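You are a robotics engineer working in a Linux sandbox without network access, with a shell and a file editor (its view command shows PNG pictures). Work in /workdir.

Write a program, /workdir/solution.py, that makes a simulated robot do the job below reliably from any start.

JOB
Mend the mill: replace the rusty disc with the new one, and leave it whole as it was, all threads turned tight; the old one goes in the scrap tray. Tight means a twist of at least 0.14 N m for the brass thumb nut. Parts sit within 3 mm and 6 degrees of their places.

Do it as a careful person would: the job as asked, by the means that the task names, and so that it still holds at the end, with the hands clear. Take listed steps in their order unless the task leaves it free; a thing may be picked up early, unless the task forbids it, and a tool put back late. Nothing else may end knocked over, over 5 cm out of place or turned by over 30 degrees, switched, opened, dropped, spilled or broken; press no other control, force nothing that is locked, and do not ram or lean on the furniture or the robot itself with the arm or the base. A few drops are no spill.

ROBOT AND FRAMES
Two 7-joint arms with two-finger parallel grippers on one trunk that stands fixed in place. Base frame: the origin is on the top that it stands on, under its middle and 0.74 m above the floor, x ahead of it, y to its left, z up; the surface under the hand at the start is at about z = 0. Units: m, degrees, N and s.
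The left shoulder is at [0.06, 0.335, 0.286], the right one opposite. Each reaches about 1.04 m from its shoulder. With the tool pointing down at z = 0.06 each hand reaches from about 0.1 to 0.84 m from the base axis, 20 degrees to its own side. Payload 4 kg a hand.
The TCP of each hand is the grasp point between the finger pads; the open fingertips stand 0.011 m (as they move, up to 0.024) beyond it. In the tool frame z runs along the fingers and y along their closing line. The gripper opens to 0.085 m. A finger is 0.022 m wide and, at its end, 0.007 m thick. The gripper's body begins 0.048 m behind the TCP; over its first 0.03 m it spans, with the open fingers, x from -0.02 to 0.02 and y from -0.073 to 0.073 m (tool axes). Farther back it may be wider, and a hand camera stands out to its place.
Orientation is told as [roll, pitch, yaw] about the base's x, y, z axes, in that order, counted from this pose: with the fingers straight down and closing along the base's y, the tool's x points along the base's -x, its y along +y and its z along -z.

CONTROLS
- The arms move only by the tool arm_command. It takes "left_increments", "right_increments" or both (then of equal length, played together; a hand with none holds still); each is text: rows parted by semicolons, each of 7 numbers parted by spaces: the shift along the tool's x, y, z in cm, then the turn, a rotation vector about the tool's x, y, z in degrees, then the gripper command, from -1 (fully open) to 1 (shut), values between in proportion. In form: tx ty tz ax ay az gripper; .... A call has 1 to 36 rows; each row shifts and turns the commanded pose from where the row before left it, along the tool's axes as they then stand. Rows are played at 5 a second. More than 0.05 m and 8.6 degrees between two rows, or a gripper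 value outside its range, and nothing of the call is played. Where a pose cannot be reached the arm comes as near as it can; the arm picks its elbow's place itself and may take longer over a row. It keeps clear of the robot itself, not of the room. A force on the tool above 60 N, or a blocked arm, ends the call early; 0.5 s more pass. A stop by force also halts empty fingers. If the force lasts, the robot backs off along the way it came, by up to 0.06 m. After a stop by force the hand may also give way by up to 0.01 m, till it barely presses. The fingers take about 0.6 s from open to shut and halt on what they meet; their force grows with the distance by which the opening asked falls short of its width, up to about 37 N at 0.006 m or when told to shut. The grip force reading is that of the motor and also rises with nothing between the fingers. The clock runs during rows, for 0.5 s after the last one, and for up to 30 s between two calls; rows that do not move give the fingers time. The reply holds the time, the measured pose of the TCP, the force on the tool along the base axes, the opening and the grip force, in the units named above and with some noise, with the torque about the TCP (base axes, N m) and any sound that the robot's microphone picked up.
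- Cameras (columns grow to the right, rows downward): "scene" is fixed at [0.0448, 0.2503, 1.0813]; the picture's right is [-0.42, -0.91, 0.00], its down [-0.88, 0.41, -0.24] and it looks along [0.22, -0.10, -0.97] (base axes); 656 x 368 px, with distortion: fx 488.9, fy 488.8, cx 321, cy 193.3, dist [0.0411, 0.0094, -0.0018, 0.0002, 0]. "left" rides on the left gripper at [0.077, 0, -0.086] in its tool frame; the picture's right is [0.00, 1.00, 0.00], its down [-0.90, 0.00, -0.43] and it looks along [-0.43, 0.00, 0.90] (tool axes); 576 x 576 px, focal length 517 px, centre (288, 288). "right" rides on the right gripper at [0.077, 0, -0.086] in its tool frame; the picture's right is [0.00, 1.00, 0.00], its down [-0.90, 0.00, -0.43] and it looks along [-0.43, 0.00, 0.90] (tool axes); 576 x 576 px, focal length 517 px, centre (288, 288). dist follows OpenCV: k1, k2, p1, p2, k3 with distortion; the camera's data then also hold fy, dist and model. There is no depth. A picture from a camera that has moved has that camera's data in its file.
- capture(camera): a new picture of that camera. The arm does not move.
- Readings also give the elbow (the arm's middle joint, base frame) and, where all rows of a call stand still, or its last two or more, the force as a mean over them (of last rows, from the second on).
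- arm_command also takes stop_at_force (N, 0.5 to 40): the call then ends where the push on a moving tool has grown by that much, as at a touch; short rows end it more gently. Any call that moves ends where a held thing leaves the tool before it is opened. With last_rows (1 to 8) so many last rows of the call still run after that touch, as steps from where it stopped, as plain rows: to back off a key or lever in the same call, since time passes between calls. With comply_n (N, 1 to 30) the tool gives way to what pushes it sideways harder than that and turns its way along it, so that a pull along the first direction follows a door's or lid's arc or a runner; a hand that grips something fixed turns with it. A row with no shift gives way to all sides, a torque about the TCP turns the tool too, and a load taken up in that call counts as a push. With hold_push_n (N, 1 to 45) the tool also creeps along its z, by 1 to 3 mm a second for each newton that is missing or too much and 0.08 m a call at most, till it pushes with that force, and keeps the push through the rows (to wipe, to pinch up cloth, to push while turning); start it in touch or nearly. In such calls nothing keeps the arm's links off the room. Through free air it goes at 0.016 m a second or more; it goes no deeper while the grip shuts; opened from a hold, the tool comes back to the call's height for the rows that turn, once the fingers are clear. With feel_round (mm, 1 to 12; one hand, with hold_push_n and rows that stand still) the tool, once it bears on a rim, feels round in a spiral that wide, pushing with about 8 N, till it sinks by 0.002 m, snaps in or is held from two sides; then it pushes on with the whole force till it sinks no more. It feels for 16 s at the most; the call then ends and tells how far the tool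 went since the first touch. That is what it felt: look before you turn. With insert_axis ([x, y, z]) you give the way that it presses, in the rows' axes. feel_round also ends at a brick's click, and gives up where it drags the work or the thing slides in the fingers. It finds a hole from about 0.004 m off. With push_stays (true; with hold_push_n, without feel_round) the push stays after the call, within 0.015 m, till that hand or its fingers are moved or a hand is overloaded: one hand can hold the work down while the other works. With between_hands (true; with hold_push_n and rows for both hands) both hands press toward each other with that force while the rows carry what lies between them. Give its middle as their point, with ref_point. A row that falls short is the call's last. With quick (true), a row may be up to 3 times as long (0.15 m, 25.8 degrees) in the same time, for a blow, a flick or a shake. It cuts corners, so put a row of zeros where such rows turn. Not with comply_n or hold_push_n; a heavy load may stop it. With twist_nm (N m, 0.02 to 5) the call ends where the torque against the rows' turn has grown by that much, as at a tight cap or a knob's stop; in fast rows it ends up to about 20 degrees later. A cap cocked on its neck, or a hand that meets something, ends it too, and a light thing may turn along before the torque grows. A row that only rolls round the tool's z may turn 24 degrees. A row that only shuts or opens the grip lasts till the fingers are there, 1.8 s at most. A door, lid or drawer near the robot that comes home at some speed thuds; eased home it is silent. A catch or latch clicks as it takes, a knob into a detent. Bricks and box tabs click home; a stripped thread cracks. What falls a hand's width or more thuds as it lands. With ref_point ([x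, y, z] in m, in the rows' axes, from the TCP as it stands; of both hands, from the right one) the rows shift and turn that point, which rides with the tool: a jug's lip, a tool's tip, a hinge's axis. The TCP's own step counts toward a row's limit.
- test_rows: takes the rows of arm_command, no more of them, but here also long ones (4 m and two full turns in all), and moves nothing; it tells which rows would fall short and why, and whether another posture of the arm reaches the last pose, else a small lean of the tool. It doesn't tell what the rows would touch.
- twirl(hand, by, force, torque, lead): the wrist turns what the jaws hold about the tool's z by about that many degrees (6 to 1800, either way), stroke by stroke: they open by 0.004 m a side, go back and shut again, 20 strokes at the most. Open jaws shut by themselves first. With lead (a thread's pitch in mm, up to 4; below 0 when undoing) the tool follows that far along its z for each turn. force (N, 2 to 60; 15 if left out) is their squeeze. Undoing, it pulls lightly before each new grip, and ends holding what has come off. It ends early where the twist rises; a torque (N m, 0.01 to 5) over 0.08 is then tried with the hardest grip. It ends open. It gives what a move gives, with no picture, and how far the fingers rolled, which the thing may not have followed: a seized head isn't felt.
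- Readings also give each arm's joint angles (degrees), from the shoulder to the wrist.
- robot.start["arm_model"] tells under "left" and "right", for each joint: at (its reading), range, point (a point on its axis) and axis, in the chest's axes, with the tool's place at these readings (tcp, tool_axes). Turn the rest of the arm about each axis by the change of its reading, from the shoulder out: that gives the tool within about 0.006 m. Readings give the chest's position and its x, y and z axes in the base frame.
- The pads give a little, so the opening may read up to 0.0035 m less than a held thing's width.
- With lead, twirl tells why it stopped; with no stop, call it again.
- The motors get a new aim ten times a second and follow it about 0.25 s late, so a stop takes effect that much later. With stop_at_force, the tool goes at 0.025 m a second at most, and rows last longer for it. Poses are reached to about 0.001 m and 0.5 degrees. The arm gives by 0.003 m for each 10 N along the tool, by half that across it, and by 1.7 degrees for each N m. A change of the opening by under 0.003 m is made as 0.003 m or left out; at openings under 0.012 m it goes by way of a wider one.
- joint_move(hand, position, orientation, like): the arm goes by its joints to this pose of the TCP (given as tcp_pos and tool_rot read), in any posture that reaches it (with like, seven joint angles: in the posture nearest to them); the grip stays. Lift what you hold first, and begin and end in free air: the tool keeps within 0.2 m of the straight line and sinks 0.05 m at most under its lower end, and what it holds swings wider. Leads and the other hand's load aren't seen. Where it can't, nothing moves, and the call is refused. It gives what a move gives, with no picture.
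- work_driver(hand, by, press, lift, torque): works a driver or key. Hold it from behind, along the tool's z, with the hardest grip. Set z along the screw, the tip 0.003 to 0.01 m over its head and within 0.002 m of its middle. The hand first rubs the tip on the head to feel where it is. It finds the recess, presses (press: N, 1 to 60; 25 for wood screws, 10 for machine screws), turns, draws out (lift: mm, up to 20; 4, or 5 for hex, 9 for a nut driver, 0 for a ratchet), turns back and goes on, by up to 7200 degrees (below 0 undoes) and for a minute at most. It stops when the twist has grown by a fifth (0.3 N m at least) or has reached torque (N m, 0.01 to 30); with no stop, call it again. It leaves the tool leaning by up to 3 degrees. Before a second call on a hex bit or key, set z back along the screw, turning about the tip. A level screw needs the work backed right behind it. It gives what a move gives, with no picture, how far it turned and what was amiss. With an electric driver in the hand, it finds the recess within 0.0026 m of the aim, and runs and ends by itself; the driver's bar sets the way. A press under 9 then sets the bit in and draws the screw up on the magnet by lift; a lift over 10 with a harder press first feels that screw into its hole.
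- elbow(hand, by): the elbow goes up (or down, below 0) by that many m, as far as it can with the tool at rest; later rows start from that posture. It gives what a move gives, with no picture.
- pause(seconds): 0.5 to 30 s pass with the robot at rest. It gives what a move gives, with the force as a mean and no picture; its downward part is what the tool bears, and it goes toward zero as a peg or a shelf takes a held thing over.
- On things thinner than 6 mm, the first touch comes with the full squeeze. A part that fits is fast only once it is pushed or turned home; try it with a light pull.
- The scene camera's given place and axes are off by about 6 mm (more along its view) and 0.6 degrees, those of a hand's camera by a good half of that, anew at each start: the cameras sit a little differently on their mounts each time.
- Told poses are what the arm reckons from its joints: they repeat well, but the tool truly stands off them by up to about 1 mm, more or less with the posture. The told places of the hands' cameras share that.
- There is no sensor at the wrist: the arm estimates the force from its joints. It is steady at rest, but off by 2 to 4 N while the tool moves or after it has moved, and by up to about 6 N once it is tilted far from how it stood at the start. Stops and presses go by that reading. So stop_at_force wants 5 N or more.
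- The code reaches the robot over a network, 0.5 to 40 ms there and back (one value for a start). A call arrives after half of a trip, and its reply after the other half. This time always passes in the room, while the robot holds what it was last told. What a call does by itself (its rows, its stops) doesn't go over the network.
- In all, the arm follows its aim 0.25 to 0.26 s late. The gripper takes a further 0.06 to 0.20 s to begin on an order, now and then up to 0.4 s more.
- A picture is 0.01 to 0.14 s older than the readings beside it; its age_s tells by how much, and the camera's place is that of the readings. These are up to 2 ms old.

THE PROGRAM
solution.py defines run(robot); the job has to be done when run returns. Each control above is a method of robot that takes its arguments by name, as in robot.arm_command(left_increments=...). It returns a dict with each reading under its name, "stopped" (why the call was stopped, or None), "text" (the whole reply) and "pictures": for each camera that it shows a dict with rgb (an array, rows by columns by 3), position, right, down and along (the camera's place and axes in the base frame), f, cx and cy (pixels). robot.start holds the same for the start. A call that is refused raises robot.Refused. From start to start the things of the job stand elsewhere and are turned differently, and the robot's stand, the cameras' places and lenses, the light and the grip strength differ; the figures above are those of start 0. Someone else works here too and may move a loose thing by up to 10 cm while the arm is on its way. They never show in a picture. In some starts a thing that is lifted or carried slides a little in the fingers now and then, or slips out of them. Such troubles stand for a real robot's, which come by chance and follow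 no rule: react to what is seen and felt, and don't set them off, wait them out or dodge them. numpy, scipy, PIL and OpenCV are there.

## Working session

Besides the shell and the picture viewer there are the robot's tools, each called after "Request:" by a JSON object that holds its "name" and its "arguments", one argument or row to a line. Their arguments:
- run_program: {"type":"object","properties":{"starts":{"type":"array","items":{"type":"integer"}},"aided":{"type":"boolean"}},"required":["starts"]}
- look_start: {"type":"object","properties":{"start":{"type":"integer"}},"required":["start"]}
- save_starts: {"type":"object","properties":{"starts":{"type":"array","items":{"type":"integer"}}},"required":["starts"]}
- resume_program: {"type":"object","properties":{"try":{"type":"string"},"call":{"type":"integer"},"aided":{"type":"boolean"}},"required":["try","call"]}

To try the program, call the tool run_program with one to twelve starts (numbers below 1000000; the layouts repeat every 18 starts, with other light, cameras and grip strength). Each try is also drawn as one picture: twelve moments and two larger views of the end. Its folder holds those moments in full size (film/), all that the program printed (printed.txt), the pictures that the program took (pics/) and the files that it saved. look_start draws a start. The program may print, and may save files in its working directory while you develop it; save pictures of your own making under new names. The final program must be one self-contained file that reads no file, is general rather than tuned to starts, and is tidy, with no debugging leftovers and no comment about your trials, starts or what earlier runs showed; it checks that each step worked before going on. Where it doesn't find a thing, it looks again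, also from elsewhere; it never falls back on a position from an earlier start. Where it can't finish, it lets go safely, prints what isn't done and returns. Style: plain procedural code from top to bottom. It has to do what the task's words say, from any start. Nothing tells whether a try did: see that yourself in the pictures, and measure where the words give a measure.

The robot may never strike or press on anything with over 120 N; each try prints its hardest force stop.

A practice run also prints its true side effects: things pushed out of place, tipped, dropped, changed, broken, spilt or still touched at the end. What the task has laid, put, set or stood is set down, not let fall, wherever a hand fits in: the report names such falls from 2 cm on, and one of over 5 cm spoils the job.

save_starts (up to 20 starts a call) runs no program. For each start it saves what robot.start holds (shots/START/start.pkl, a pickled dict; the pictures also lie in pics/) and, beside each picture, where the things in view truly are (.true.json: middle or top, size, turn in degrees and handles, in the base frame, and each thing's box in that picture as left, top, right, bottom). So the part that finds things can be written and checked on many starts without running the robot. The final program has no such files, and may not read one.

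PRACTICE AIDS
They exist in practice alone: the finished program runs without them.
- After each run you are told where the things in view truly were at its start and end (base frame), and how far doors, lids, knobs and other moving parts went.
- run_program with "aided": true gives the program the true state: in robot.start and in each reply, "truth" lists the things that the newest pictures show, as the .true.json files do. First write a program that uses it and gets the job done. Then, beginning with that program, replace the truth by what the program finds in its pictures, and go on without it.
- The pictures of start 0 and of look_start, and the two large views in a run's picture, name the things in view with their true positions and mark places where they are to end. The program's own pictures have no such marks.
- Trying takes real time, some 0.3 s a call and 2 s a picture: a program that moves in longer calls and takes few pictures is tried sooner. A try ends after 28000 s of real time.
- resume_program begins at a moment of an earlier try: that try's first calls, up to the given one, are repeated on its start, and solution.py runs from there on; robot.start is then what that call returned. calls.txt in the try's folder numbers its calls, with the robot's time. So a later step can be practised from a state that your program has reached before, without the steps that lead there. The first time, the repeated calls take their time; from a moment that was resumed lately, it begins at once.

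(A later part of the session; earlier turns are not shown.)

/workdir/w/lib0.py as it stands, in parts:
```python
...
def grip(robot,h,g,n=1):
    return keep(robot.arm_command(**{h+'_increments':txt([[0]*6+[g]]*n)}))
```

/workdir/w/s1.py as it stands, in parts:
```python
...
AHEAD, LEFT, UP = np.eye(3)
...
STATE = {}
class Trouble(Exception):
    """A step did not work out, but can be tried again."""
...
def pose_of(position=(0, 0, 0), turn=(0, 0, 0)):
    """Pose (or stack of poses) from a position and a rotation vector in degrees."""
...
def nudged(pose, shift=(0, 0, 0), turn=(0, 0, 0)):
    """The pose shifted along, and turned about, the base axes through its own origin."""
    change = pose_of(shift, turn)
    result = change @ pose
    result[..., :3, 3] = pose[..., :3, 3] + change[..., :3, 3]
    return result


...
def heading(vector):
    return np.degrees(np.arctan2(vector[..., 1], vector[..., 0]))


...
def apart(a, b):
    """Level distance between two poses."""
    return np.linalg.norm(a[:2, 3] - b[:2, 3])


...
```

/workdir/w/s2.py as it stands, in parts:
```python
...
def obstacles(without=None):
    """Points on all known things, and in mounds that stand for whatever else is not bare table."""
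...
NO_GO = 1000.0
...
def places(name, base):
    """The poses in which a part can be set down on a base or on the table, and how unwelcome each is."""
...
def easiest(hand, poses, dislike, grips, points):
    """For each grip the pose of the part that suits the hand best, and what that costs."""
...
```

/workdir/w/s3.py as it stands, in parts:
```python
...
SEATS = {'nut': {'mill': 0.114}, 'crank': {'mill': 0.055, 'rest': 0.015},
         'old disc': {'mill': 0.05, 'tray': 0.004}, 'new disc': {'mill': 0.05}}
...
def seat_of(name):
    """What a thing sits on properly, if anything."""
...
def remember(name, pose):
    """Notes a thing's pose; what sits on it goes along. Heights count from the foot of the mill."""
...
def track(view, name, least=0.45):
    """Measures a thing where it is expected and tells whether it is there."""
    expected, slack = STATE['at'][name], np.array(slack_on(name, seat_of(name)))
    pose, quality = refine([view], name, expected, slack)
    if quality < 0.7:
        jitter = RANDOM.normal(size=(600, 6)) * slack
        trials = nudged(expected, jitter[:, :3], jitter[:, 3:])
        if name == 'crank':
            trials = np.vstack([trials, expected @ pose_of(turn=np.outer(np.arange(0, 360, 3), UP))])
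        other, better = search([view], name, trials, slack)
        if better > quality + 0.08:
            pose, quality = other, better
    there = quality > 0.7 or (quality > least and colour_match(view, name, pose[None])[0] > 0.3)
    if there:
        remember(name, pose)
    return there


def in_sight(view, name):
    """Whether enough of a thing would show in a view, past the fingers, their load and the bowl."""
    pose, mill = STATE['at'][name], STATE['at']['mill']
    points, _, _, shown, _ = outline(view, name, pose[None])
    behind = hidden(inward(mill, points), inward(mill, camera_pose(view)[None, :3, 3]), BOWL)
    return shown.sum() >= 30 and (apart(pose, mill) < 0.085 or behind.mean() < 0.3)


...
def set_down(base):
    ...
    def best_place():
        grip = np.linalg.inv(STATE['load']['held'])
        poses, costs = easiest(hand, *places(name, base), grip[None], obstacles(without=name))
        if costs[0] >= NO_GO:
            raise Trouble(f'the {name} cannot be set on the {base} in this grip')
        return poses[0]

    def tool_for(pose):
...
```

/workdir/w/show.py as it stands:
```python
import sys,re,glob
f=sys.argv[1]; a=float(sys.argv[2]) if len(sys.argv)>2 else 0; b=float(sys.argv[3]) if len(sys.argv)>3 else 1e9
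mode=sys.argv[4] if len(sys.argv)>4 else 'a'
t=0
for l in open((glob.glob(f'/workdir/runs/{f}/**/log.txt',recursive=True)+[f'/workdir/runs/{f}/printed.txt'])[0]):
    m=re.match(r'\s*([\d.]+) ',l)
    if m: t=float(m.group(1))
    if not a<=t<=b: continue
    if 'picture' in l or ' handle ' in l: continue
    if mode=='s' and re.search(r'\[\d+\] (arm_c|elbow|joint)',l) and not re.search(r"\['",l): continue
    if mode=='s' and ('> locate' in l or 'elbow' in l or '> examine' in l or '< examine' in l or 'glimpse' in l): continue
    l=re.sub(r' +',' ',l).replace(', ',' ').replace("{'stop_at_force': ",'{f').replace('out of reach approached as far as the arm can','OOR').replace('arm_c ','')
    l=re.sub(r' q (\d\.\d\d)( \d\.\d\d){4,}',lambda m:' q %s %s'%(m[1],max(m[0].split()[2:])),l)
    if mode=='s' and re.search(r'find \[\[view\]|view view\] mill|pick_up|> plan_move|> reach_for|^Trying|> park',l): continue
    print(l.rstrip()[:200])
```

```bash
cd /workdir && ls runs | tail -12 && python3 w/show.py 043_start4 900 1300 s | cut -c1-220 | head -120; cat w/build.sh; cat w/dbg.py
```

```text
038_start3
038_start6
039_start1
040_start2
041_start6
042_start6
043_start0
043_start13
043_start4
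043_start5
043_start7
043_start9
 922.6 - track [view nut 0.25] = True (513.5 -8.0 69.3 y-31.4 t179.0) q 0.65 s0.71 TRUE c(514 -8 62) y51.0 t180 z[0.053 0.071]
 929.0 > set_down [table]
 934.2 - measure_load [view nut] = None (513.1 -7.7 159.2 y-31.6 t174.5) held(-2.4 -0.3 12.0 y0.1 t31.9) q 0.78 0.84 TRUE c(514 -8 153) y50.0 t180 z[0.144 0.162]
 949.7 - measure_load [view nut] = None (620.2 -179.0 164.7 y89.3 t179.3) held(-1.7 0.2 13.0 y0.9 t31.6) q 0.50 0.79 TRUE c(620 -180 159) y171.0 t174 z[0.148 0.169]
 983.1 - find [[view view view] nut [ 0.62 -0.18 0.018] 0.15] = [(619.3 -181.2 17.4 y-104.5 t179.3) 0.721] TRUE c(620 -182 10) y171.0 t176 z[0.0 0.02] 26.2s
1020.0 < plan_move = [left (1.4 0.0 -9.4 y0.0 t15.0) table False 80.2 (660.0 -180.0 19.1 y-90.0 t105.0)] 5.2s
1025.7 REFUSED joint_move it found no way there; nothing moved [[ 0.618 -0.16 0.322] [ 0.498 -14.44 -89.625] arr(7,)]
1025.7 [337] test_rows left hand would fall short: row 1 (row 1: joint 4 at its end (1 is at the shoulder); short by 0.083 m and 13.0 degrees; no clear posture reaches the last pose from here; it does
1025.7 > recover [nut the left hand was held up on its way]
1058.3 - find [[view view view] nut [ 0.619 -0.181 0.017] 0.15] = [(620.3 -181.0 17.3 y-109.0 t177.7) 0.727] TRUE c(620 -182 10) y171.0 t176 z[0.0 0.02] 24.3s
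1058.3 < plan_move = [left (6.1 0.0 -9.7 y0.0 t37.5) table False 87.9 (620.0 -180.0 19.1 y-60.0 t105.0)] 5.4s
1095.3 - track [view nut 0.25] = True (620.6 -181.4 16.3 y103.4 t177.8) q 0.68 s0.78 TRUE c(620 -182 10) y171.0 t176 z[0.0 0.02]
1099.5 [357] l 18 {f10} [620.9 -166.9 37.2] [-2.0 -37.8 -77.1] F [0.0 -0.7 0.5] w 0.0416 q [27 62 -4 67 -47 34 -95] e [391 160 482] ['stopped in row 17 (left hand): the force on the tool changed by as
1099.5 > recover [nut the left hand was held up on its way]
1141.1 - find [[view view view] nut [ 0.621 -0.181 0.016] 0.15] = [(620.2 -180.9 17.3 y83.7 t178.5) 0.739] TRUE c(620 -182 10) y171.0 t176 z[0.0 0.02] 22.9s
1141.1 < plan_move = [left (6.1 0.0 -9.7 y0.0 t37.5) table False 88.1 (620.0 -180.0 19.1 y-60.0 t105.0)] 4.6s
1176.1 - track [view nut 0.25] = True (620.7 -181.8 16.1 y76.4 t177.4) q 0.66 s0.80 TRUE c(620 -182 10) y171.0 t176 z[0.0 0.02]
1182.6 > set_down [table]
1184.0 [382] l 25 {f10} [622.9 -175.8 50.6] [-2.9 -38.7 -101.8] F [1.3 0.0 -0.8] w 0.0196 q [26 73 -3 38 -38 65 -88] e [423 156 407] ['stopped in row 6 (left hand): the held thing left the tool; the c
1184.0 > recover [nut the nut slipped out of the fingers]
 now nut TRUE c(620 -181 9) y171.0 t180 z[0.0 0.018] mill (496.2 5.3 0.0 y-6.6 t0.0)
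1224.1 - find [[view view view] nut [ 0.621 -0.182 0.041] 0.15] = [(620.6 -180.7 16.8 y-17.5 t177.6) 0.773] TRUE c(620 -181 9) y171.0 t180 z[0.0 0.018] 23.6s
1224.1 < plan_move = [left (6.1 0.0 -9.7 y0.0 t37.5) table False 89 (620.0 -180.0 19.1 y-60.0 t105.0)] 4.9s
1260.8 - track [view nut 0.25] = True (620.5 -181.0 16.3 y72.5 t179.4) q 0.71 TRUE c(620 -181 9) y171.0 t180 z[0.0 0.018]
1266.8 > set_down [table]
1270.5 [410] l 17 {f10} [622.6 -175.5 102.2] [-0.6 -37.9 -107.0] F [1.9 -0.2 -1.0] w 0.0196 q [26 70 -3 34 -35 71 -90] e [417 157 425] ['stopped in row 17 (left hand): the held thing left the tool; th
1270.5 > recover [nut the nut slipped out of the fingers]
 now nut TRUE c(619 -182 9) y177.0 t180 z[0.0 0.018] mill (496.2 5.2 0.0 y-6.7 t0.0)
#!/bin/bash
# build.sh [extra files...] : solution.py = program + extras
cd /workdir; cat w/s1.py w/s2.py w/s3.py "$@" > solution.py; python3 -c "import ast;ast.parse(open('solution.py').read())" && python3 -c "exec(open('solution.py').read())" && wc -l solution.py


# ======================= practice logging (not part of the solution)
import time as _time, traceback as _tb
_T = {}; _NAMES = {'food mill bowl': 'mill', 'new disc': 'new disc', 'mill crank': 'crank', 'brass thumb nut': 'nut', 'rusty disc': 'old disc', 'scrap tray': 'tray', 'crank rest': 'rest'}
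_D = {'depth': 0, 'n': 0, 'robot': None}
import builtins as _b
def _fprint(*a, **k):
    with open('log.txt', 'a') as f: _b.print(*a, file=f)
def print(*a, **k):
    _fprint(*a); _b.print('%.0f' % STATE.get('reply', {}).get('t', 0), *a, flush=True)
def _f(p):
    if isinstance(p, np.ndarray) and p.shape == (4, 4): return '(%.1f %.1f %.1f y%.1f t%.1f)' % (*(p[:3, 3] * 1000), heading(p[:3, 0]), tilt_of(p))
    if isinstance(p, np.ndarray): return str(np.round(p, 3)) if p.size < 7 else 'arr%s' % (p.shape,)
    if isinstance(p, dict): return _f([p[k] for k in ('hand', 'grip', 'stop', 'pinch', 'cost', 'end')]) if 'pinch' in p else 'view'
    if isinstance(p, (list, tuple)): return '[' + ' '.join(_f(q) for q in p[:7]) + ']'
    if isinstance(p, (float, np.floating)): return '%.3g' % p
    return str(p)
def _log(*a): _fprint('%6.1f' % STATE.get('reply', {}).get('t', 0), '  ' * _D['depth'] + ' '.join(str(x) for x in a), flush=True)
def _tr(name):
    t = _T.get(name)
    return '' if not t else 'TRUE c(%.0f %.0f %.0f) y%s t%s z%s' % (*(np.array(t['centre']) * 1000), t['yaw'], t['tilt'], t['foot_top_z'])
def _wrap(fn, enter=False, after=None):
    g = globals()[fn]
    def w(*a, **k):
        if enter: _log('>', fn, _f(a), k or '')
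        _D['depth'] += enter; t0 = _time.process_time()
        try: r = g(*a, **k)
        finally: _D['depth'] -= enter
        dt = _time.process_time() - t0
        if not enter or r is not None: _log('<' if enter else '-', fn, '' if enter else _f(a), '=', _f(r), after(*a) if after else '', '%.1fs' % dt if dt > 1.5 else '')
        return r
    globals()[fn] = w
class _Robot:
    def __init__(s, r): s.r = r; s.start = r.start; s.Refused = r.Refused
    def __getattr__(s, n):
        def call(**k):
            if n == 'arm_command' and 'hook' in _D: _D['hook'](s.r, k)
            try: r = getattr(s.r, n)(**k); _D['n'] += 1
            except s.Refused as e: _log('REFUSED', n, str(e)[:200], _f([np.array(v) for v in k.values() if isinstance(v, list)])); raise
            for t in r.get('truth', []):
                if 'centre' in t and t['name'] in _NAMES: _T[_NAMES[t['name']]] = t
            if n == 'capture': _log('[%d] picture' % _D['n'], k['camera'])
            elif n == 'test_rows':
                if 'every row' not in r['text']: _log('[%d] test_rows' % _D['n'], r['text'][:300].replace('\n', ' | '))
            else:
                h = k.get('hand') or [x for x in SIDE if x + '_increments' in k][0]
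                ex = [l[:110] for l in r['text'].split('\n') if not l.startswith(('left_', 'right_', 'chest', 't:')) and 'joints allow' not in l and not (l.startswith(('hardest', 'stops so')) and l in _D.setdefault('said', set()) or _D.setdefault('said', set()).add(l)) and not l.startswith('truth')]
                _fprint('%6.1f' % r['t'], '  ' * _D['depth'] + '[%d]' % _D['n'], n[:5], h[0], len(k.get(h + '_increments', '').split(';')), {a: b for a, b in k.items() if 'incr' not in a and a not in ('hand', 'position', 'orientation', 'like')} or '', np.round(np.array(r[h + '_tcp_pos']) * 1000, 1).tolist(), r[h + '_tool_rot'], 'F', r[h + '_contact_force'], 'w', r[h + '_grip_width'], 'q', [int(q) for q in r[h + '_joint angles']], 'e', [int(1000 * q) for q in r[h + '_elbow']], ex or '', flush=True)
            return r
        return call
for _n in ('survey', 'bring', 'locate', 'examine', 'examine_mill', 'pick_up', 'unscrew', 'reach_for', 'set_down', 'tighten', 'withdraw', 'find_crank', 'plan_move', 'park', 'recover', 'glimpses'): _wrap(_n, True)
_wrap('find', after=lambda v, n, *a: _tr(n))
_wrap('calibrate', after=lambda v, m: '%s %s' % (np.round(STATE['mount'][v[0]['camera']][:3, 3] * 1000, 2), np.round(Rotation.from_matrix(STATE['mount'][v[0]['camera']][:3, :3]).as_rotvec(degrees=True), 2)))
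_refine, _search = refine, search
def refine(v, n, *a):
    r = _refine(v, n, *a); _D['q'] = _D.get('q', []) + ['%.2f' % r[1]]; return r
def search(v, n, *a):
    q = _D.get('q', []); r = _search(v, n, *a); _D['q'] = q + ['s%.2f' % r[1]]
    if n == 'handle': _log('handle', _f(r), _tr('mill'))
    return r
def _qs(): q = _D.get('q', []); return 'q ' + ' '.join(q if len(q) < 3 else [q[0], max(q[1:])])
for _n, _a in (('track', lambda v, n, *a: _f(STATE['at'][n]) + ' ' + _qs() + ' ' + _tr(n)), ('measure_load', lambda v, n: _f(STATE['at'][n]) + ' held' + _f(STATE['load']['held']) + ' ' + _qs() + ' ' + _tr(n))):
    def _mk(g):
        def w(*a):
            _D['q'] = []; return g(*a)
        return w
    globals()[_n] = _mk(globals()[_n]); _wrap(_n, after=_a)
_recover0 = recover
def recover(name, trouble):
    _D['same'] = [t for t in _D.get('same', []) if t == str(trouble)] + [str(trouble)]
    if len(_D['same']) > 2 and 'slipped' not in str(trouble): _D['same'] = []; raise Stuck('PRACTICE CUT: ' + str(trouble))
    _recover0(name, trouble)
_run = run
def run(robot):
    try: _run(_Robot(robot))
    except Exception: print(_tb.format_exc())
```

```bash
cd /workdir && python3 w/show.py 043_start4 1015 1102 a | cut -c1-330 | head -60; python3 w/show.py 043_start4 1270 2400 s | cut -c1-200 | head -70
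```

```text
1016.5 [332] joint r 1 [511.6 -273.9 279.0] [0.0 0.1 132.6] F [0.3 1.0 1.3] w 0.0852 q [6 21 0 85 0 73 -54] e [213 -318 678]
1020.0 [333] joint r 1 [360.6 -335.5 380.3] [-0.1 0.3 179.7] F [0.5 0.7 0.9] w 0.0852 q [-1 -2 0 95 0 86 1] e [45 -334 706]
1020.0 < plan_move = [left (1.4 0.0 -9.4 y0.0 t15.0) table False 80.2 (660.0 -180.0 19.1 y-90.0 t105.0)] 5.2s
1020.0 > reach_for [left nut (1.4 0.0 -9.4 y0.0 t15.0)]
1022.8 [335] joint l 1 [523.5 212.7 360.5] [4.9 -0.4 -150.5] F [-0.1 1.0 1.1] w 0.0848 q [12 20 1 71 -4 85 -40] e [205 303 680]
1025.7 [336] joint l 1 [619.3 33.5 341.0] [6.7 -7.1 -120.4] F [1.3 1.8 1.0] w 0.0848 q [24 43 0 36 -8 94 -84] e [327 215 590]
1025.7 REFUSED joint_move it found no way there; nothing moved [[ 0.618 -0.16 0.322] [ 0.498 -14.44 -89.625] arr(7,)]
1025.7 [337] test_rows left hand would fall short: row 1 (row 1: joint 4 at its end (1 is at the shoulder); short by 0.083 m and 13.0 degrees; no clear posture reaches the last pose from here; it does
1025.7 > recover [nut the left hand was held up on its way]
Trying again: the left hand was held up on its way.
1026.8 [338] l 1 [619.3 33.6 341.3] [6.7 -7.1 -120.4] F [0.9 1.7 1.0] w 0.0424 q [24 43 0 36 -8 94 -84] e [327 216 590]
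1026.8 > locate [mill]
1026.8 > examine [mill (493.2 6.8 0.0 y-7.9 t0.0)]
1026.8 > examine_mill [left [0.493 0.007 0. ]]
1028.0 [339] l 1 [619.2 33.6 341.2] [6.7 -7.1 -120.4] F [1.0 1.7 1.0] w 0.0852 q [24 43 0 36 -8 94 -84] e [327 216 590]
1029.9 [340] joint l 1 [492.6 7.0 339.8] [0.0 0.2 -107.1] F [2.6 -0.6 0.3] w 0.0852 q [37 32 1 56 0 91 -109] e [242 196 641]
1036.1 [342] joint l 1 [493.0 6.6 339.7] [-0.1 0.0 143.0] F [0.6 0.6 0.9] w 0.0852 q [36 32 0 55 0 91 0] e [246 199 640]
1042.4 [344] joint l 1 [493.1 7.0 339.9] [-0.2 -0.1 33.0] F [0.2 0.1 1.1] w 0.0852 q [36 32 0 56 0 91 110] e [244 200 640]
1042.4 - find [[view view view] mill [0.493 0.007 0. ] 0.15] = [(494.5 6.9 -0.2 y0.0 t0.0) 0.992] TRUE c(450 17 59) y-8.0 t0 z[0.0 0.118]
1042.4 < examine_mill = [(494.5 6.9 -0.2 y-7.6 t0.0) 0.992]
1042.4 < examine = [(494.5 6.9 -0.2 y-7.6 t0.0) 0.992]
1042.4 > locate [table]
1042.4 > locate [nut]
1042.4 > examine [nut (619.3 -181.2 17.4 y90.5 t179.3)]
1045.8 [346] joint l 1 [584.9 -150.0 171.0] [-14.0 -5.2 27.8] F [0.2 1.5 0.5] w 0.0852 q [41 51 -2 53 2 60 109] e [310 116 550]
1052.0 [348] joint l 1 [585.5 -149.8 171.6] [0.1 15.1 137.4] F [0.3 -0.1 0.1] w 0.0852 q [42 51 0 53 0 60 0] e [306 115 549]
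1058.3 [350] joint l 1 [585.2 -150.1 171.4] [14.4 -5.1 -113.7] F [1.2 0.5 -0.6] w 0.0852 q [42 50 1 54 -1 59 -108] e [303 113 552]
1058.3 - find [[view view view] nut [ 0.619 -0.181 0.017] 0.15] = [(620.3 -181.0 17.3 y-109.0 t177.7) 0.727] TRUE c(620 -182 10) y171.0 t176 z[0.0 0.02] 24.3s
1058.3 < examine = [(620.3 -181.0 17.3 y-109.0 t177.7) 0.727] 24.5s
1058.3 > pick_up [nut table]
1058.3 > plan_move [nut table]
1058.3 < plan_move = [left (6.1 0.0 -9.7 y0.0 t37.5) table False 87.9 (620.0 -180.0 19.1 y-60.0 t105.0)] 5.4s
1058.3 > reach_for [left nut (6.1 0.0 -9.7 y0.0 t37.5)]
1090.7 [353] joint l 1 [622.7 -128.5 157.8] [1.2 -35.6 -94.9] F [0.0 0.6 1.2] w 0.0852 q [25 55 -2 57 -36 58 -94] e [375 189 527]
1091.8 [354] l 1 [622.6 -128.3 158.6] [1.2 -35.6 -94.9] F [0.9 1.0 0.3] w 0.0416 q [25 54 -2 57 -36 58 -94] e [373 188 528]
1095.3 [355] l 15 {f10} [622.6 -128.7 91.8] [1.2 -35.6 -94.9] F [0.2 -0.1 1.8] w 0.0416 q [24 59 -3 60 -38 51 -89] e [393 184 498]
1095.3 - track [view nut 0.25] = True (620.6 -181.4 16.3 y103.4 t177.8) q 0.68 s0.78 TRUE c(620 -182 10) y171.0 t176 z[0.0 0.02]
1099.5 [357] l 18 {f10} [620.9 -166.9 37.2] [-2.0 -37.8 -77.1] F [0.0 -0.7 0.5] w 0.0416 q [27 62 -4 67 -47 34 -95] e [391 160 482] ['stopped in row 17 (left hand): the force on the tool changed by as
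1099.5 > recover [nut the left hand was held up on its way]
Trying again: the left hand was held up on its way.
1270.5 [410] l 17 {f10} [622.6 -175.5 102.2] [-0.6 -37.9 -107.0] F [1.9 -0.2 -1.0] w 0.0196 q [26 70 -3 34 -35 71 -90] e [417 157 425] ['stopped in row 17 (left hand): the held thing left the tool; th
1270.5 > recover [nut the nut slipped out of the fingers]
 now nut TRUE c(619 -182 9) y177.0 t180 z[0.0 0.018] mill (496.2 5.2 0.0 y-6.7 t0.0)
1308.2 - find [[view view view] nut [ 0.621 -0.181 0.093] 0.15] = [(619.4 -181.8 16.8 y59.1 t178.5) 0.83] TRUE c(619 -182 9) y177.0 t180 z[0.0 0.018] 24.1s
1308.2 < plan_move = [left (6.1 0.0 -9.7 y0.0 t37.5) table False 88.9 (620.0 -180.0 19.1 y-60.0 t105.0)] 4.5s
1344.7 - track [view nut 0.25] = True (619.4 -182.0 16.3 y74.1 t179.6) q 0.70 TRUE c(619 -182 9) y177.0 t180 z[0.0 0.018]
1350.9 > set_down [table]
1357.0 - measure_load [view nut] = None (618.9 -181.6 130.8 y74.1 t179.0) held(0.9 0.1 10.8 y-0.3 t36.6) q 0.57 0.58 TRUE c(619 -182 123) y177.0 t180 z[0.114 0.132]
1357.0 REFUSED joint_move it found no way there; nothing moved [[ 0.66 -0.173 0.14 ] [-0.28 38.418 89.798] arr(7,)]
1362.9 - measure_load [view nut] = None (659.8 -181.2 128.5 y-81.0 t99.8) held(-0.1 0.3 14.4 y-2.2 t41.7) q 0.25 0.61 TRUE c(660 -191 129) y3.0 t100 z[0.109 0.148]
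1411.2 - find [[view view view] nut [ 0.66 -0.18 0.019] 0.15] = [(663.5 -176.4 14.6 y-179.1 t90.8) 0.551] TRUE c(664 -186 15) y0.0 t90 z[-0.005 0.035] 22.1s
1411.2 < plan_move = [right (18.8 0.0 19.1 y180.0 t112.5) table False 22 (660.0 -180.0 4.4 y120.0 t30.0)] 4.9s
1442.9 - track [view nut 0.25] = True (663.6 -175.0 14.3 y-163.8 t91.3) q 0.83 TRUE c(664 -186 15) y0.0 t90 z[-0.005 0.035]
1448.9 > set_down [table]
1453.3 - measure_load [view nut] = None (663.1 -175.2 88.1 y-168.8 t90.9) held(-10.2 0.1 24.4 y179.6 t112.9) q 0.77 0.47 TRUE c(664 -186 88) y0.0 t90 z[0.068 0.108]
1459.2 - measure_load [view nut] = None (659.8 -179.6 81.9 y119.8 t29.9) held(-9.6 -0.0 23.5 y179.6 t113.1) q 0.94 TRUE c(663 -184 90) y1.0 t29 z[0.072 0.108]
1464.4 [476] r 4 {f6} [656.8 -174.1 28.4] [0.4 37.0 120.0] F [1.2 -0.3 3.6] w 0.03 q [34 60 4 72 41 56 -118] e [368 -127 489] ['stopped in row 4 (right hand): the force on the tool changed by as much 
1487.6 - find [[view view view] nut [ 0.66 -0.18 0.004] 0.15] = [(659.1 -176.0 -1.4 y19.0 t2.7) 0.721] TRUE c(659 -177 9) y0.0 t0 z[0.0 0.018] 22.7s
1487.6 > bring [crank rest]
1487.6 > bring [old disc tray]
1524.7 - find [[view view view] tray [0.868 0.015 0. ] 0.15] = [(879.7 10.7 0.0 y0.4 t0.0) 0.697] TRUE c(880 10 11) y0.0 t0 z[0.0 0.022]
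1524.7 < plan_move = [right (5.9 0.0 47.7 y180.0 t142.5) tray False 7.03 (879.7 10.7 4.0 y-164.6 t0.0)]
1543.4 - track [view mill 0.45] = True (495.2 5.7 0.0 y-6.7 t0.0) q 1.00 TRUE c(452 15 59) y-7.0 t0 z[0.0 0.118]
1548.7 > set_down [tray]
1553.6 - measure_load [view old disc] = None (495.5 6.0 129.6 y-65.5 t0.2) held(-24.2 0.5 41.8 y178.5 t142.8) q 0.68 0.79 TRUE c(496 5 155) y-7.0 t0 z[0.13 0.18]
1562.1 - measure_load [view old disc] = None (878.0 11.0 134.4 y-149.4 t0.1) held(-24.8 -0.6 41.1 y178.6 t142.6) q 0.15 0.87 TRUE c(878 11 160) y-90.0 t0 z[0.134 0.185]
1575.2 - track [view tray 0.45] = True (879.6 10.8 0.0 y0.0 t0.0) q 0.81 TRUE c(880 10 11) y0.0 t0 z[0.0 0.022]
1575.2 - track [view old disc] = True (880.6 11.2 4.0 y-150.0 t0.0) q 0.87 TRUE c(881 11 29) y-90.0 t0 z[0.004 0.054]
1575.2 > bring [new disc mill]
1597.1 - find [[view view view] new disc [ 0.693 -0.005 0. ] 0.15] = [(702.9 -6.9 0.0 y0.0 t0.0) 0.715] TRUE c(703 -8 25) y106.0 t0 z[0.0 0.05]
1597.1 < plan_move = [right (1.3 0.0 49.6 y180.0 t172.5) mill False 1.09 (495.2 5.7 50.0 y-141.7 t0.0)]
1607.7 - track [view new disc 0.25] = True (702.9 -7.1 0.0 y-150.0 t0.0) q 0.96 TRUE c(703 -8 25) y106.0 t0 z[0.0 0.05]
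1611.8 - track [view new disc 0.25] = True (702.7 -7.3 0.0 y-150.0 t0.0) q 0.92 TRUE c(703 -8 25) y106.0 t0 z[0.0 0.05]
1613.9 > set_down [mill]
1617.9 - measure_load [view new disc] = None (702.4 -6.9 61.3 y-150.0 t0.2) held(-4.8 -0.4 49.4 y-179.9 t172.4) q 0.84 0.44 TRUE c(703 -7 86) y105.0 t0 z[0.061 0.112]
1625.1 - measure_load [view new disc] = None (495.3 5.9 130.4 y-141.7 t0.2) held(-4.5 -0.4 49.0 y-179.9 t172.4) q 0.91 TRUE c(495 6 155) y114.0 t0 z[0.13 0.181]
1625.1 - track [view mill 0.45] = True (495.6 5.3 0.0 y-6.7 t0.0) q 1.00 TRUE c(452 15 59) y-7.0 t0 z[0.0 0.118]
1632.2 [540] r 27 {f6} [494.7 3.7 99.2] [-0.1 7.6 -141.7] F [-1.3 0.2 1.0] w 0.0168 q [36 39 -1 90 1 42 0] e [279 -175 610] ['stopped in row 27 (right hand): the force on the tool changed by as much a
1637.5 - track [view mill 0.45] = True (495.3 5.2 0.0 y-6.7 t0.0) q 1.00 TRUE c(452 15 59) y-7.0 t0 z[0.0 0.118]
1637.5 - track [view new disc] = True (495.6 5.4 49.8 y-141.7 t0.0) q 0.85 TRUE c(496 5 75) y107.0 t0 z[0.05 0.1]
1637.5 > bring [crank mill]
1657.3 < plan_move = [right (-0.0 0.0 54.7 y165.0 t180.0) mill False 0.787 (494.8 5.4 55.0 y-6.9 t0.0)]
1666.3 - track [view rest 0.45] = True (204.7 20.8 0.0 y0.3 t0.0) q 0.64 s0.69 TRUE c(205 20 30) y0.0 t0 z[0.0 0.06]
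1666.3 - track [view crank 0.25] = True (205.8 21.5 15.0 y-134.7 t2.7) q 0.77 TRUE c(195 11 58) y-135.0 t3 z[0.01 0.105]
1670.4 - track [view crank 0.25] = True (205.7 21.4 14.4 y-135.1 t3.0) q 0.86 TRUE c(195 11 58) y-135.0 t3 z[0.01 0.105]
1672.5 > set_down [mill]
1676.3 - measure_load [view crank] = None (205.1 21.6 71.1 y-134.8 t2.9) held(-0.1 -0.4 54.9 y165.0 t179.6) q 0.84 0.88 TRUE c(195 11 115) y-135.0 t3 z[0.068 0.162]
1690.0 - measure_load [view crank] = None (493.1 7.1 128.1 y-12.6 t3.2) held(2.2 0.4 55.5 y170.5 t177.1) q 0.25 0.84 TRUE c(508 3 172) y-12.0 t3 z[0.125 0.219]
1690.0 - track [view mill 0.45] = True (495.1 5.3 0.0 y-7.0 t0.0) q 1.00 TRUE c(452 15 59) y-7.0 t0 z[0.0 0.118]
1703.6 - track [view mill 0.45] = True (495.3 5.3 0.0 y-7.0 t0.0) q 0.92 TRUE c(452 15 59) y-7.0 t0 z[0.0 0.118]
1703.6 - track [view crank] = True (494.4 5.9 54.8 y-6.7 t0.5) q 0.71 TRUE c(508 3 98) y-7.0 t1 z[0.053 0.143]
1703.6 > bring [nut mill]
1703.6 < plan_move = [right (-0.0 0.0 28.7 y180.0 t180.0) mill False 1.35 (495.3 5.3 114.0 y-142.0 t0.0)]
1716.3 - track [view nut 0.25] = True (659.1 -176.3 -1.4 y-161.0 t2.7) q 0.87 TRUE c(659 -177 9) y0.0 t0 z[0.0 0.018]
1720.5 - track [view nut 0.25] = True (658.8 -176.5 -1.4 y-161.0 t2.7) q 0.56 s0.57 TRUE c(659 -177 9) y0.0 t0 z[0.0 0.018]
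1724.3 [582] r 17 {f10} [657.1 -177.2 58.9] [0.1 3.0 -161.1] F [-0.4 0.1 1.8] w 0.02 q [14 53 0 69 0 54 4] e [388 -252 538] ['stopped in row 7 (right hand): the held thing left the tool; the commanded
1724.3 > recover [nut the nut slipped out of the fingers]
 now nut TRUE c(664 -180 9) y1.0 t0 z[0.0 0.018] mill (495.3 5.3 0.0 y-7.0 t0.0)
1768.8 - find [[view view view] nut [ 0.658 -0.177 0.03 ] 0.15] = [(663.0 -179.7 0.0 y0.0 t0.0) 0.796] TRUE c(664 -180 9) y1.0 t0 z[0.0 0.018]
1768.8 < plan_move = [right (-0.0 0.0 28.7 y180.0 t180.0) mill False 0.00167 (494.9 5.4 114.0 y-142.0 t0.0)]
1778.5 - track [view nut 0.25] = True (663.0 -180.1 0.0 y-165.0 t0.0) q 0.88 TRUE c(664 -180 9) y1.0 t0 z[0.0 0.018]
1782.6 - track [view nut 0.25] = True (663.2 -179.8 0.0 y-165.0 t0.0) q 0.73 TRUE c(664 -180 9) y1.0 t0 z[0.0 0.018]
1784.7 > set_down [mill]
1789.3 - measure_load [view nut] = None (662.4 -179.8 74.1 y-162.3 t0.8) held(-0.6 -0.5 29.4 y177.1 t179.3) q 0.65 0.84 TRUE c(663 -180 84) y0.0 t0 z[0.075 0.093]
1796.3 - measure_load [view nut] = None (494.7 4.9 164.7 y-140.5 t3.0) held(-1.1 -0.5 29.8 y175.8 t177.7) q 0.75 0.80 TRUE c(496 6 175) y21.0 t1 z[0.165 0.184]
1796.3 - track [view mill 0.45] = True (495.3 5.3 0.0 y-7.0 t0.0) q 1.00 TRUE c(452 15 59) y-7.0 t0 z[0.0 0.118]
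1801.0 [618] r 6 {f6} [495.5 4.8 145.5] [-0.2 2.1 -146.2] F [0.2 0.0 3.1] w 0.0288 q [36 39 -1 80 0 57 -4] e [276 -174 612] ['stopped in row 5 (right hand): the force on the tool changed by as much as
1805.8 - track [view mill 0.45] = True (495.3 5.4 0.0 y-7.0 t0.0) q 1.00 TRUE c(452 15 59) y-7.0 t0 z[0.0 0.118]
1805.8 - track [view nut] = True (495.4 5.4 114.3 y-142.0 t0.0) q 0.82 TRUE c(496 5 123) y20.0 t0 z[0.114 0.132]
1805.8 > tighten []
```

```bash
cd /workdir && ls runs/043_start4 | head -20; cat runs/043_start4/printed.txt | head -30; ls w; cat w/p10.py; cat w/bd.sh; cat w/drop.py 2>/dev/null
```

```text
calls.txt
film
film.png
log.txt
pics
printed.txt
solution.py
248 PROVOKED nut>table way (525.1 -43.3 170.6 y-128.2 t0.4)
250 Trying again: the nut slipped out of the fingers.
252    now nut TRUE c(516 -12 70) y47.0 t134 z[0.052, 0.088] mill (494.9 6.6 0.0 y-6.9 t0.0)
284 Trying again: the fingers cannot get at the nut.
346 Trying again: the fingers cannot get at the nut.
527 Trying again: the crank slipped out of the fingers.
528    now crank TRUE c(381 203 19) y92.0 t134 z[-0.062, 0.101] mill (493.4 6.6 0.0 y-8.0 t0.0)
743 Trying again: the crank slipped out of the fingers.
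747    now crank TRUE c(326 -156 30) y114.0 t51 z[-0.058, 0.118] mill (493.2 6.8 0.0 y-7.9 t0.0)
1026 Trying again: the left hand was held up on its way.
1100 Trying again: the left hand was held up on its way.
1184 Trying again: the nut slipped out of the fingers.
1188    now nut TRUE c(620 -181 9) y171.0 t180 z[0.0, 0.018] mill (496.2 5.3 0.0 y-6.6 t0.0)
1270 Trying again: the nut slipped out of the fingers.
1275    now nut TRUE c(619 -182 9) y177.0 t180 z[0.0, 0.018] mill (496.2 5.2 0.0 y-6.7 t0.0)
1724 Trying again: the nut slipped out of the fingers.
1729    now nut TRUE c(664 -180 9) y1.0 t0 z[0.0, 0.018] mill (495.3 5.3 0.0 y-7.0 t0.0)
2026 The mill is mended.
a.png
b.png
b1.py
b2.py
b3.py
b4.py
b5.py
b6.py
bare.py
bare2.py
bd.sh
br.py
build.sh
bundle.py
c.png
cases.pkl
cases.py
col.py
dbg.py
drop.py
e1.py
e10.py
e11.py
e2.py
e3.py
e4.py
e5.py
e6.py
e7.py
e8.py
e9.py
epi.py
j1.py
j2.py
j3.py
j4.py
j5.py
land.py
lay.py
lib0.py
lib1.py
m1.py
mont.py
o.png
off.py
p1.py
p10.py
p11.py
p2.py
p3.py
p4.py
p5.py
p6.py
p7.py
p8.py
p9.py
pic.py
res.py
s1.bak10
s1.bak11
s1.bak8
s1.bak9
s1.py
s2.bak10
s2.bak11
s2.bak7
s2.bak8
s2.bak9
s2.py
s3.bak10
s3.bak11
s3.bak7
s3.bak8
s3.bak9
s3.py
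sheet.py
sheet0.png
sheet1.png
sheet2.png
show.py
sol_019.py
t1.py
t10.py
t2.py
t3.py
t4.py
t5.py
t6.py
t7.py
t8.py
t9.py
v1
vis.py
wide.pkl
# p10.py NAME BASE N SEED : staged planning on random landings in real layouts
import sys,pickle; sys.argv,A=sys.argv[:1],sys.argv[1:]
exec(open('/workdir/w/p5.py').read())
make_room=lambda *a:None; in_reach=lambda *a:True
B=pickle.load(open('/tmp/bare.pkl','rb'))
name,base,N,seed=A[0],A[1],int(A[2]),int(A[3]); only=[int(a) for a in A[4:]]
com=np.array({'crank':[0.002,0,0.028],'nut':[0,0,.0105]}.get(name,[0,0,.008])); SK=SHAPES[name]['skin']
def settle(P,rng):
    h=lambda R:-((SK-com)@R[...,2,:].T).min(0)
    R=P[:3,:3]
    for s in [2.0]*150+[0.4]*40:
        t=rng.normal(0,s,(24,3))*[1,1,0]; t[0]=0; C=Rotation.from_rotvec(t,degrees=True).as_matrix()@R; R=C[h(C).argmin()]
    Q=np.eye(4); Q[:3,:3]=R; Q[:3,3]=outward(P,com[None])[0]-R@com; Q[2,3]-=outward(Q,SK)[:,2].min(); return Q
def world(run):
    T=truth_of(int(run.split('start')[1])%18)
    STATE['at']={'mill':standing(T['brass thumb nut']['centre'],0,T['food mill bowl']['yaw'])}
    for a,n in (('tray','scrap tray'),('new disc','new disc'),('rest','crank rest')):
        if n in T: STATE['at'][a]=standing(T[n]['centre'],0,T[n]['yaw'])
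    STATE.update(bare=B[run][-1],missed={'left':[],'right':[]},shoulder={'left':np.array([.06,.335,.286]),'right':np.array([.06,-.335,.286])},working='left',sure=set(STATE['at']),load={}); STATE['crank yaw']=0
    return len(STATE['at'])==4
ok=0;n=0
for k in range(N):
    if only and k not in only: continue
    rng=np.random.default_rng(1000*seed+k)
    while True:
        run=list(B)[rng.integers(len(B))]
        if not world(run): continue
        m=STATE['at']['mill'][:3,3]; e=STATE['at'][{'crank':'rest','old disc':'tray'}.get(name,'new disc')][:3,3]
        P=pose_of(m+(e-m)*rng.uniform(0.2,0.8)+rng.normal(0,0.07,3)*[1,1,0],Rotation.random(random_state=rng).as_rotvec(degrees=True)); P=settle(P,rng)
        if tilt_of(P)<3: continue
        pts=outward(P,SK); obs=obstacles(without=name)
        cell=np.int32(100*(pts[:,:2]-TABLE_GRID[0,0,:2]).clip(0,1.1))
        if bare_table()[cell[:,1],cell[:,0]].mean()>.6 and cKDTree(obs).query(pts)[0].min()>0.004 and apart(P,STATE['at']['mill'])>0.1: break
    STATE['at'][name]=P; line='%d %s at %s:'%(k,run[9:],fmt(P)); t0=time.time(); res='LOOP'
    for stage in range(6):
        try: p=plan_move(name,base)
        except Trouble: res='NONE'; break
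        h,stop,g0,g=p['hand'],p['stop'],p['grip'],p['hold']; e=[p['end']]; T=p['start']@g0
        line+=' [%s %s lean%d>%d %s t%d'%(h[0],'pinch%.0f'%np.degrees(Rotation.from_matrix(g0[:3,:3].T@g[:3,:3]).magnitude()) if p['pinch'] else 'z%d'%(grip_point(name,np.linalg.inv(g))[2]*1000),180-tilt_of(T),180-tilt_of(e[0]@g),stop,tilt_of(e[0]))
        if stop!='table': res='ok'; line+=']'; break
        STATE['at'][name]=settle(e[0],rng); line+='~%d]'%tilt_of(STATE['at'][name])
    n+=1; ok+=res=='ok'; print(line.replace('.0 ',' '),res,'%.0fs'%(time.time()-t0),flush=True)
import resource; print(ok,'of',n,'MB',resource.getrusage(resource.RUSAGE_SELF).ru_maxrss//1024)
#!/bin/bash
# bd.sh "drops dict" seed
cd /workdir; sed -e "s/DROPS_HERE/$1/" -e "s/SEED_HERE/$2/" w/drop.py > /tmp/drop.py; w/build.sh w/dbg.py /tmp/drop.py

# ======================= practice: provoked drops (not part of the solution)
_DROPS = DROPS_HERE
_set_down = set_down
def set_down(base):
    hand, name = STATE['load']['hand'], STATE['load']['name']
    if 'rng' not in _D: _D['rng'] = np.random.default_rng(int(abs(STATE['robot'].start['pictures']['scene']['position'][0]) * 1e7) + SEED_HERE)
    rng = _D['rng']; key = name + '>' + base; chance, where = _DROPS.pop(key, (0, 0))
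    if rng.random() < chance:
        where = rng.choice(where.split())
        level = safe_level(hand, STATE['aim'][hand][None])
        if where == 'lift':
            z0 = STATE['aim'][hand][2, 3]
            creep(hand, raised(STATE['aim'][hand], level - rng.uniform(0, 0.25) * (level - z0)))
        else:
            cross_over(hand, STATE['aim'][hand]); look(hand)
            poses, costs = easiest(hand, *places(name, base), np.linalg.inv(STATE['load']['held'])[None], obstacles(without=name))
            goal = poses[0] @ np.linalg.inv(STATE['load']['held']); make_room(hand, goal)
            path_ = route(hand, STATE['aim'][hand], goal); goal = raised(goal, safe_level(hand, path_))
            path_ = route(hand, raised(STATE['aim'][hand], goal[2, 3]), goal)
            cross_over(hand, path_[-1] if where == 'hover' else path_[rng.integers(2, 22)])
        print('PROVOKED', key, where, _f(STATE['at'][name]))
        set_jaws(hand, HOLDS[name][0] + 0.004); set_jaws(hand, HOLDS[name][0] - 0.01)
        STATE['load'] = {}
        raise Trouble('provoked (still between the fingers)')
    return _set_down(base)
_recover = recover
def recover(name, trouble):
    _recover(name, trouble)
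    if 'slipped' in str(trouble) or 'provoked' in str(trouble):
        STATE['robot'].capture(camera=STATE['working']); m = STATE['at']['mill']
        print('   now', name, _tr(name), 'mill', _f(m))
```

```bash
cd /workdir && for i in 1 2 3; do cp w/s$i.py w/s$i.bak12; done && python3 - <<'E'
import re
s=open('w/s3.py').read()
old="""        grip = np.linalg.inv(STATE['load']['held'])
        poses, costs = easiest(hand, *places(name, base), grip[None], obstacles(without=name))
        if costs[0] >= NO_GO:
            raise Trouble(f'the {name} cannot be set on the {base} in this grip')
        return poses[0]
"""
new="""        grip, (poses, dislike) = np.linalg.inv(STATE['load']['held']), places(name, base)
        # Where the fingertips meet the table before the part does, it is let go just above it.
        for rise in (0, 0.004, 0.008) if base == 'table' else (0,):
            best, costs = easiest(hand, nudged(poses, rise * UP), dislike, grip[None], obstacles(without=name))
            if costs[0] < NO_GO:
                return best[0]
        raise Trouble(f'the {name} cannot be set on the {base} in this grip')
"""
assert old in s; s=s.replace(old,new)
old="""    return shown.sum() >= 30 and (apart(pose, mill) < 0.085 or behind.mean() < 0.3)
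"""
new="""    return shown.sum() >= 30 and (seat_of(name) if apart(pose, mill) < 0.085 else behind.mean() < 0.3)
"""
assert old in s; s=s.replace(old,new)
old="""    if there:
        remember(name, pose)
    return there
"""
new="""    if there and name in SEATS and name != 'crank':
        # The spin of a round part cannot be seen, so it stays as expected.
        pose = pose @ pose_of(turn=heading(expected[:3, 0] @ pose[:3, :3]) * UP)
    if there:
        remember(name, pose)
    return there
"""
assert old in s; s=s.replace(old,new)
open('w/s3.py','w').write(s)
E
w/build.sh; ls runs/043_start7/pics | tail -20; cat w/pic.py; cat w/vis.py | head -40
```

```text
1565 solution.py
340_left.json
340_left.png
342_left.json
342_left.png
344_left.json
344_left.png
346_left.json
346_left.png
351_left.json
351_left.png
353_left.json
353_left.png
355_left.json
355_left.png
357_left.json
357_left.png
359_left.json
359_left.png
361_left.json
361_left.png
import sys,re,glob
# pic.py RUN t : file of the picture taken at time t
def pic(run,t):
    fs=sorted(f for f in glob.glob(f'/workdir/runs/{run}/pics/*.png') if not f.split('/')[-1].startswith('000'))
    ts=[float(l.split()[0]) for l in open((glob.glob(f'/workdir/runs/{run}/**/log.txt',recursive=True)+[f'/workdir/runs/{run}/printed.txt'])[0]) if re.search(r'\] picture',l)]
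    assert len(fs)==len(ts),(len(fs),len(ts))
    return [f for f,x in zip(fs,ts) if abs(x-t)<0.06]
if __name__=='__main__' and len(sys.argv)>2 and 'pic.py' in sys.argv[0]:
    for t in sys.argv[2:]: print(*pic(sys.argv[1],float(t)))
import numpy as np, cv2, json
def load(f):
    f=f[:-4] if f.endswith('.png') else f
    c=json.load(open(f+'.json')); c={k:(np.array(v) if isinstance(v,list) else v) for k,v in c.items()}
    c['rgb']=cv2.imread(f+'.png')[:,:,::-1].copy(); return c
def proj(c,P):
    d=np.atleast_2d(P)-c['position']; z=d@c['along']
    return np.stack([c['cx']+c['f']*(d@c['right'])/z,c['cy']+c['f']*(d@c['down'])/z],-1)
def ray(c,uv):
    uv=np.atleast_2d(uv).astype(float)
    return c['along']+np.outer((uv[:,0]-c['cx'])/c['f'],c['right'])+np.outer((uv[:,1]-c['cy'])/c['f'],c['down'])
def onz(c,uv,z):
    d=ray(c,uv); return c['position']+d*((z-c['position'][2])/d[:,2])[:,None]
def circ(x,y,z,r,n=90):
    a=np.linspace(0,2*np.pi,n); return np.stack([x+r*np.cos(a),y+r*np.sin(a),np.full(n,z)],1)
def draw(c,curves,box=None,sc=3):
    im=c['rgb']; x0,y0,x1,y1=box or (0,0,im.shape[1],im.shape[0])
    im=cv2.resize(im[y0:y1,x0:x1],None,fx=sc,fy=sc,interpolation=cv2.INTER_CUBIC)
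    for P in curves:
        uv=(proj(c,P)-[x0,y0]+0.5)*sc-0.5
        for u in uv: cv2.circle(im,(int(round(u[0])),int(round(u[1]))),1,(0,255,0),-1)
    return im
def save(f,ims,cols):
    h=max(i.shape[0] for i in ims); w=max(i.shape[1] for i in ims)
    M=np.zeros((h*((len(ims)+cols-1)//cols),w*cols,3),np.uint8)
    for k,i in enumerate(ims): M[(k//cols)*h:(k//cols)*h+i.shape[0],(k%cols)*w:(k%cols)*w+i.shape[1]]=i
    cv2.imwrite(f,M[:,:,::-1])
def tri(cs,uvs):
    A=np.zeros((3,3));b=np.zeros(3)
    for c,u in zip(cs,uvs):
        d=ray(c,u)[0]; d/=np.linalg.norm(d); M=np.eye(3)-np.outer(d,d); A+=M; b+=M@c['position']
    return np.linalg.solve(A,b)
```

Request:
{"name": "run_program", "arguments": {
  "starts": [2001,2002]
}}

```text
start 2001: the program ran to its end; ended at 872 s after 318 calls; force stops 0; side effects: none; picture: runs/044_start2001/film.png
truly, at the start (base frame, m): food mill bowl middle [0.357, 0.227, 0.059], turned -82.0 degrees; new disc middle [0.152, 0.019, 0.025], turned -60.0 degrees; mill crank middle [0.361, 0.169, 0.098], turned -82.0 degrees; brass thumb nut middle [0.359, 0.181, 0.116], turned -82.0 degrees; rusty disc middle [0.359, 0.181, 0.075], turned -82.0 degrees; scrap tray top [0.31, -0.18, 0.004], turned -90.0 degrees; leaflet middle [0.603, 0.297, 0.133], turned -93.0 degrees; scrap tray middle [0.31, -0.18, 0.011], turned -90.0 degrees; crank rest middle [0.32, 0.495, 0.03], turned -90.0 degrees
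truly, at the end (base frame, m): food mill bowl middle [0.356, 0.224, 0.059], turned -84.0 degrees; new disc middle [0.356, 0.179, 0.075], turned -8.0 degrees; mill crank middle [0.358, 0.165, 0.098], turned -85.0 degrees; brass thumb nut middle [0.357, 0.178, 0.116], turned 142.0 degrees; rusty disc middle [0.31, -0.18, 0.029], turned -121.0 degrees; scrap tray top [0.31, -0.18, 0.004], turned -90.0 degrees; leaflet middle [0.603, 0.297, 0.133], turned -93.0 degrees; scrap tray middle [0.31, -0.18, 0.011], turned -90.0 degrees; crank rest middle [0.32, 0.496, 0.03], turned -90.0 degrees
The mill is mended.

start 2002: the program ran to its end; ended at 881 s after 321 calls; force stops 0; side effects: none; picture: runs/044_start2002/film.png
truly, at the start (base frame, m): food mill bowl middle [0.451, 0.015, 0.059], turned -8.0 degrees; new disc middle [0.703, -0.008, 0.025], turned 106.0 degrees; mill crank middle [0.508, 0.003, 0.098], turned -8.0 degrees; brass thumb nut middle [0.495, 0.005, 0.116], turned -8.0 degrees; rusty disc middle [0.495, 0.005, 0.075], turned -8.0 degrees; scrap tray top [0.88, 0.01, 0.004], turned 0.0 degrees; leaflet middle [0.597, 0.307, 0.133], turned 5.0 degrees; crank rest middle [0.205, 0.02, 0.03], turned 0.0 degrees
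truly, at the end (base frame, m): food mill bowl middle [0.457, 0.007, 0.059], turned -18.0 degrees; new disc middle [0.498, -0.011, 0.075], turned 95.0 degrees; mill crank middle [0.511, -0.015, 0.098], turned -19.0 degrees; brass thumb nut middle [0.499, -0.011, 0.116], turned -161.0 degrees; rusty disc middle [0.879, 0.009, 0.029], turned -85.0 degrees; scrap tray top [0.88, 0.01, 0.004], turned 0.0 degrees; leaflet middle [0.597, 0.307, 0.133], turned 5.0 degrees
Trying again: the old disc slipped out of the fingers.
The mill is mended.
```

```bash
cd /workdir && ls runs | tail -3 && cat runs/044_start2002/printed.txt && diff <(cat w/s1.py w/s2.py w/s3.py) solution.py && echo same && diff w/s3.bak12 w/s3.py
```

```text
043_start9
044_start2001
044_start2002
Trying again: the old disc slipped out of the fingers.
The mill is mended.
same
88a89,91
>     if there and name in SEATS and name != 'crank':
>         # The spin of a round part cannot be seen, so it stays as expected.
>         pose = pose @ pose_of(turn=heading(expected[:3, 0] @ pose[:3, :3]) * UP)
99c102
<     return shown.sum() >= 30 and (apart(pose, mill) < 0.085 or behind.mean() < 0.3)
---
>     return shown.sum() >= 30 and (seat_of(name) if apart(pose, mill) < 0.085 else behind.mean() < 0.3)
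452,456c455,461
<         grip = np.linalg.inv(STATE['load']['held'])
<         poses, costs = easiest(hand, *places(name, base), grip[None], obstacles(without=name))
<         if costs[0] >= NO_GO:
<             raise Trouble(f'the {name} cannot be set on the {base} in this grip')
<         return poses[0]
---
>         grip, (poses, dislike) = np.linalg.inv(STATE['load']['held']), places(name, base)
>         # Where the fingertips meet the table before the part does, it is let go just above it.
>         for rise in (0, 0.004, 0.008) if base == 'table' else (0,):
>             best, costs = easiest(hand, nudged(poses, rise * UP), dislike, grip[None], obstacles(without=name))
>             if costs[0] < NO_GO:
>                 return best[0]
>         raise Trouble(f'the {name} cannot be set on the {base} in this grip')
```

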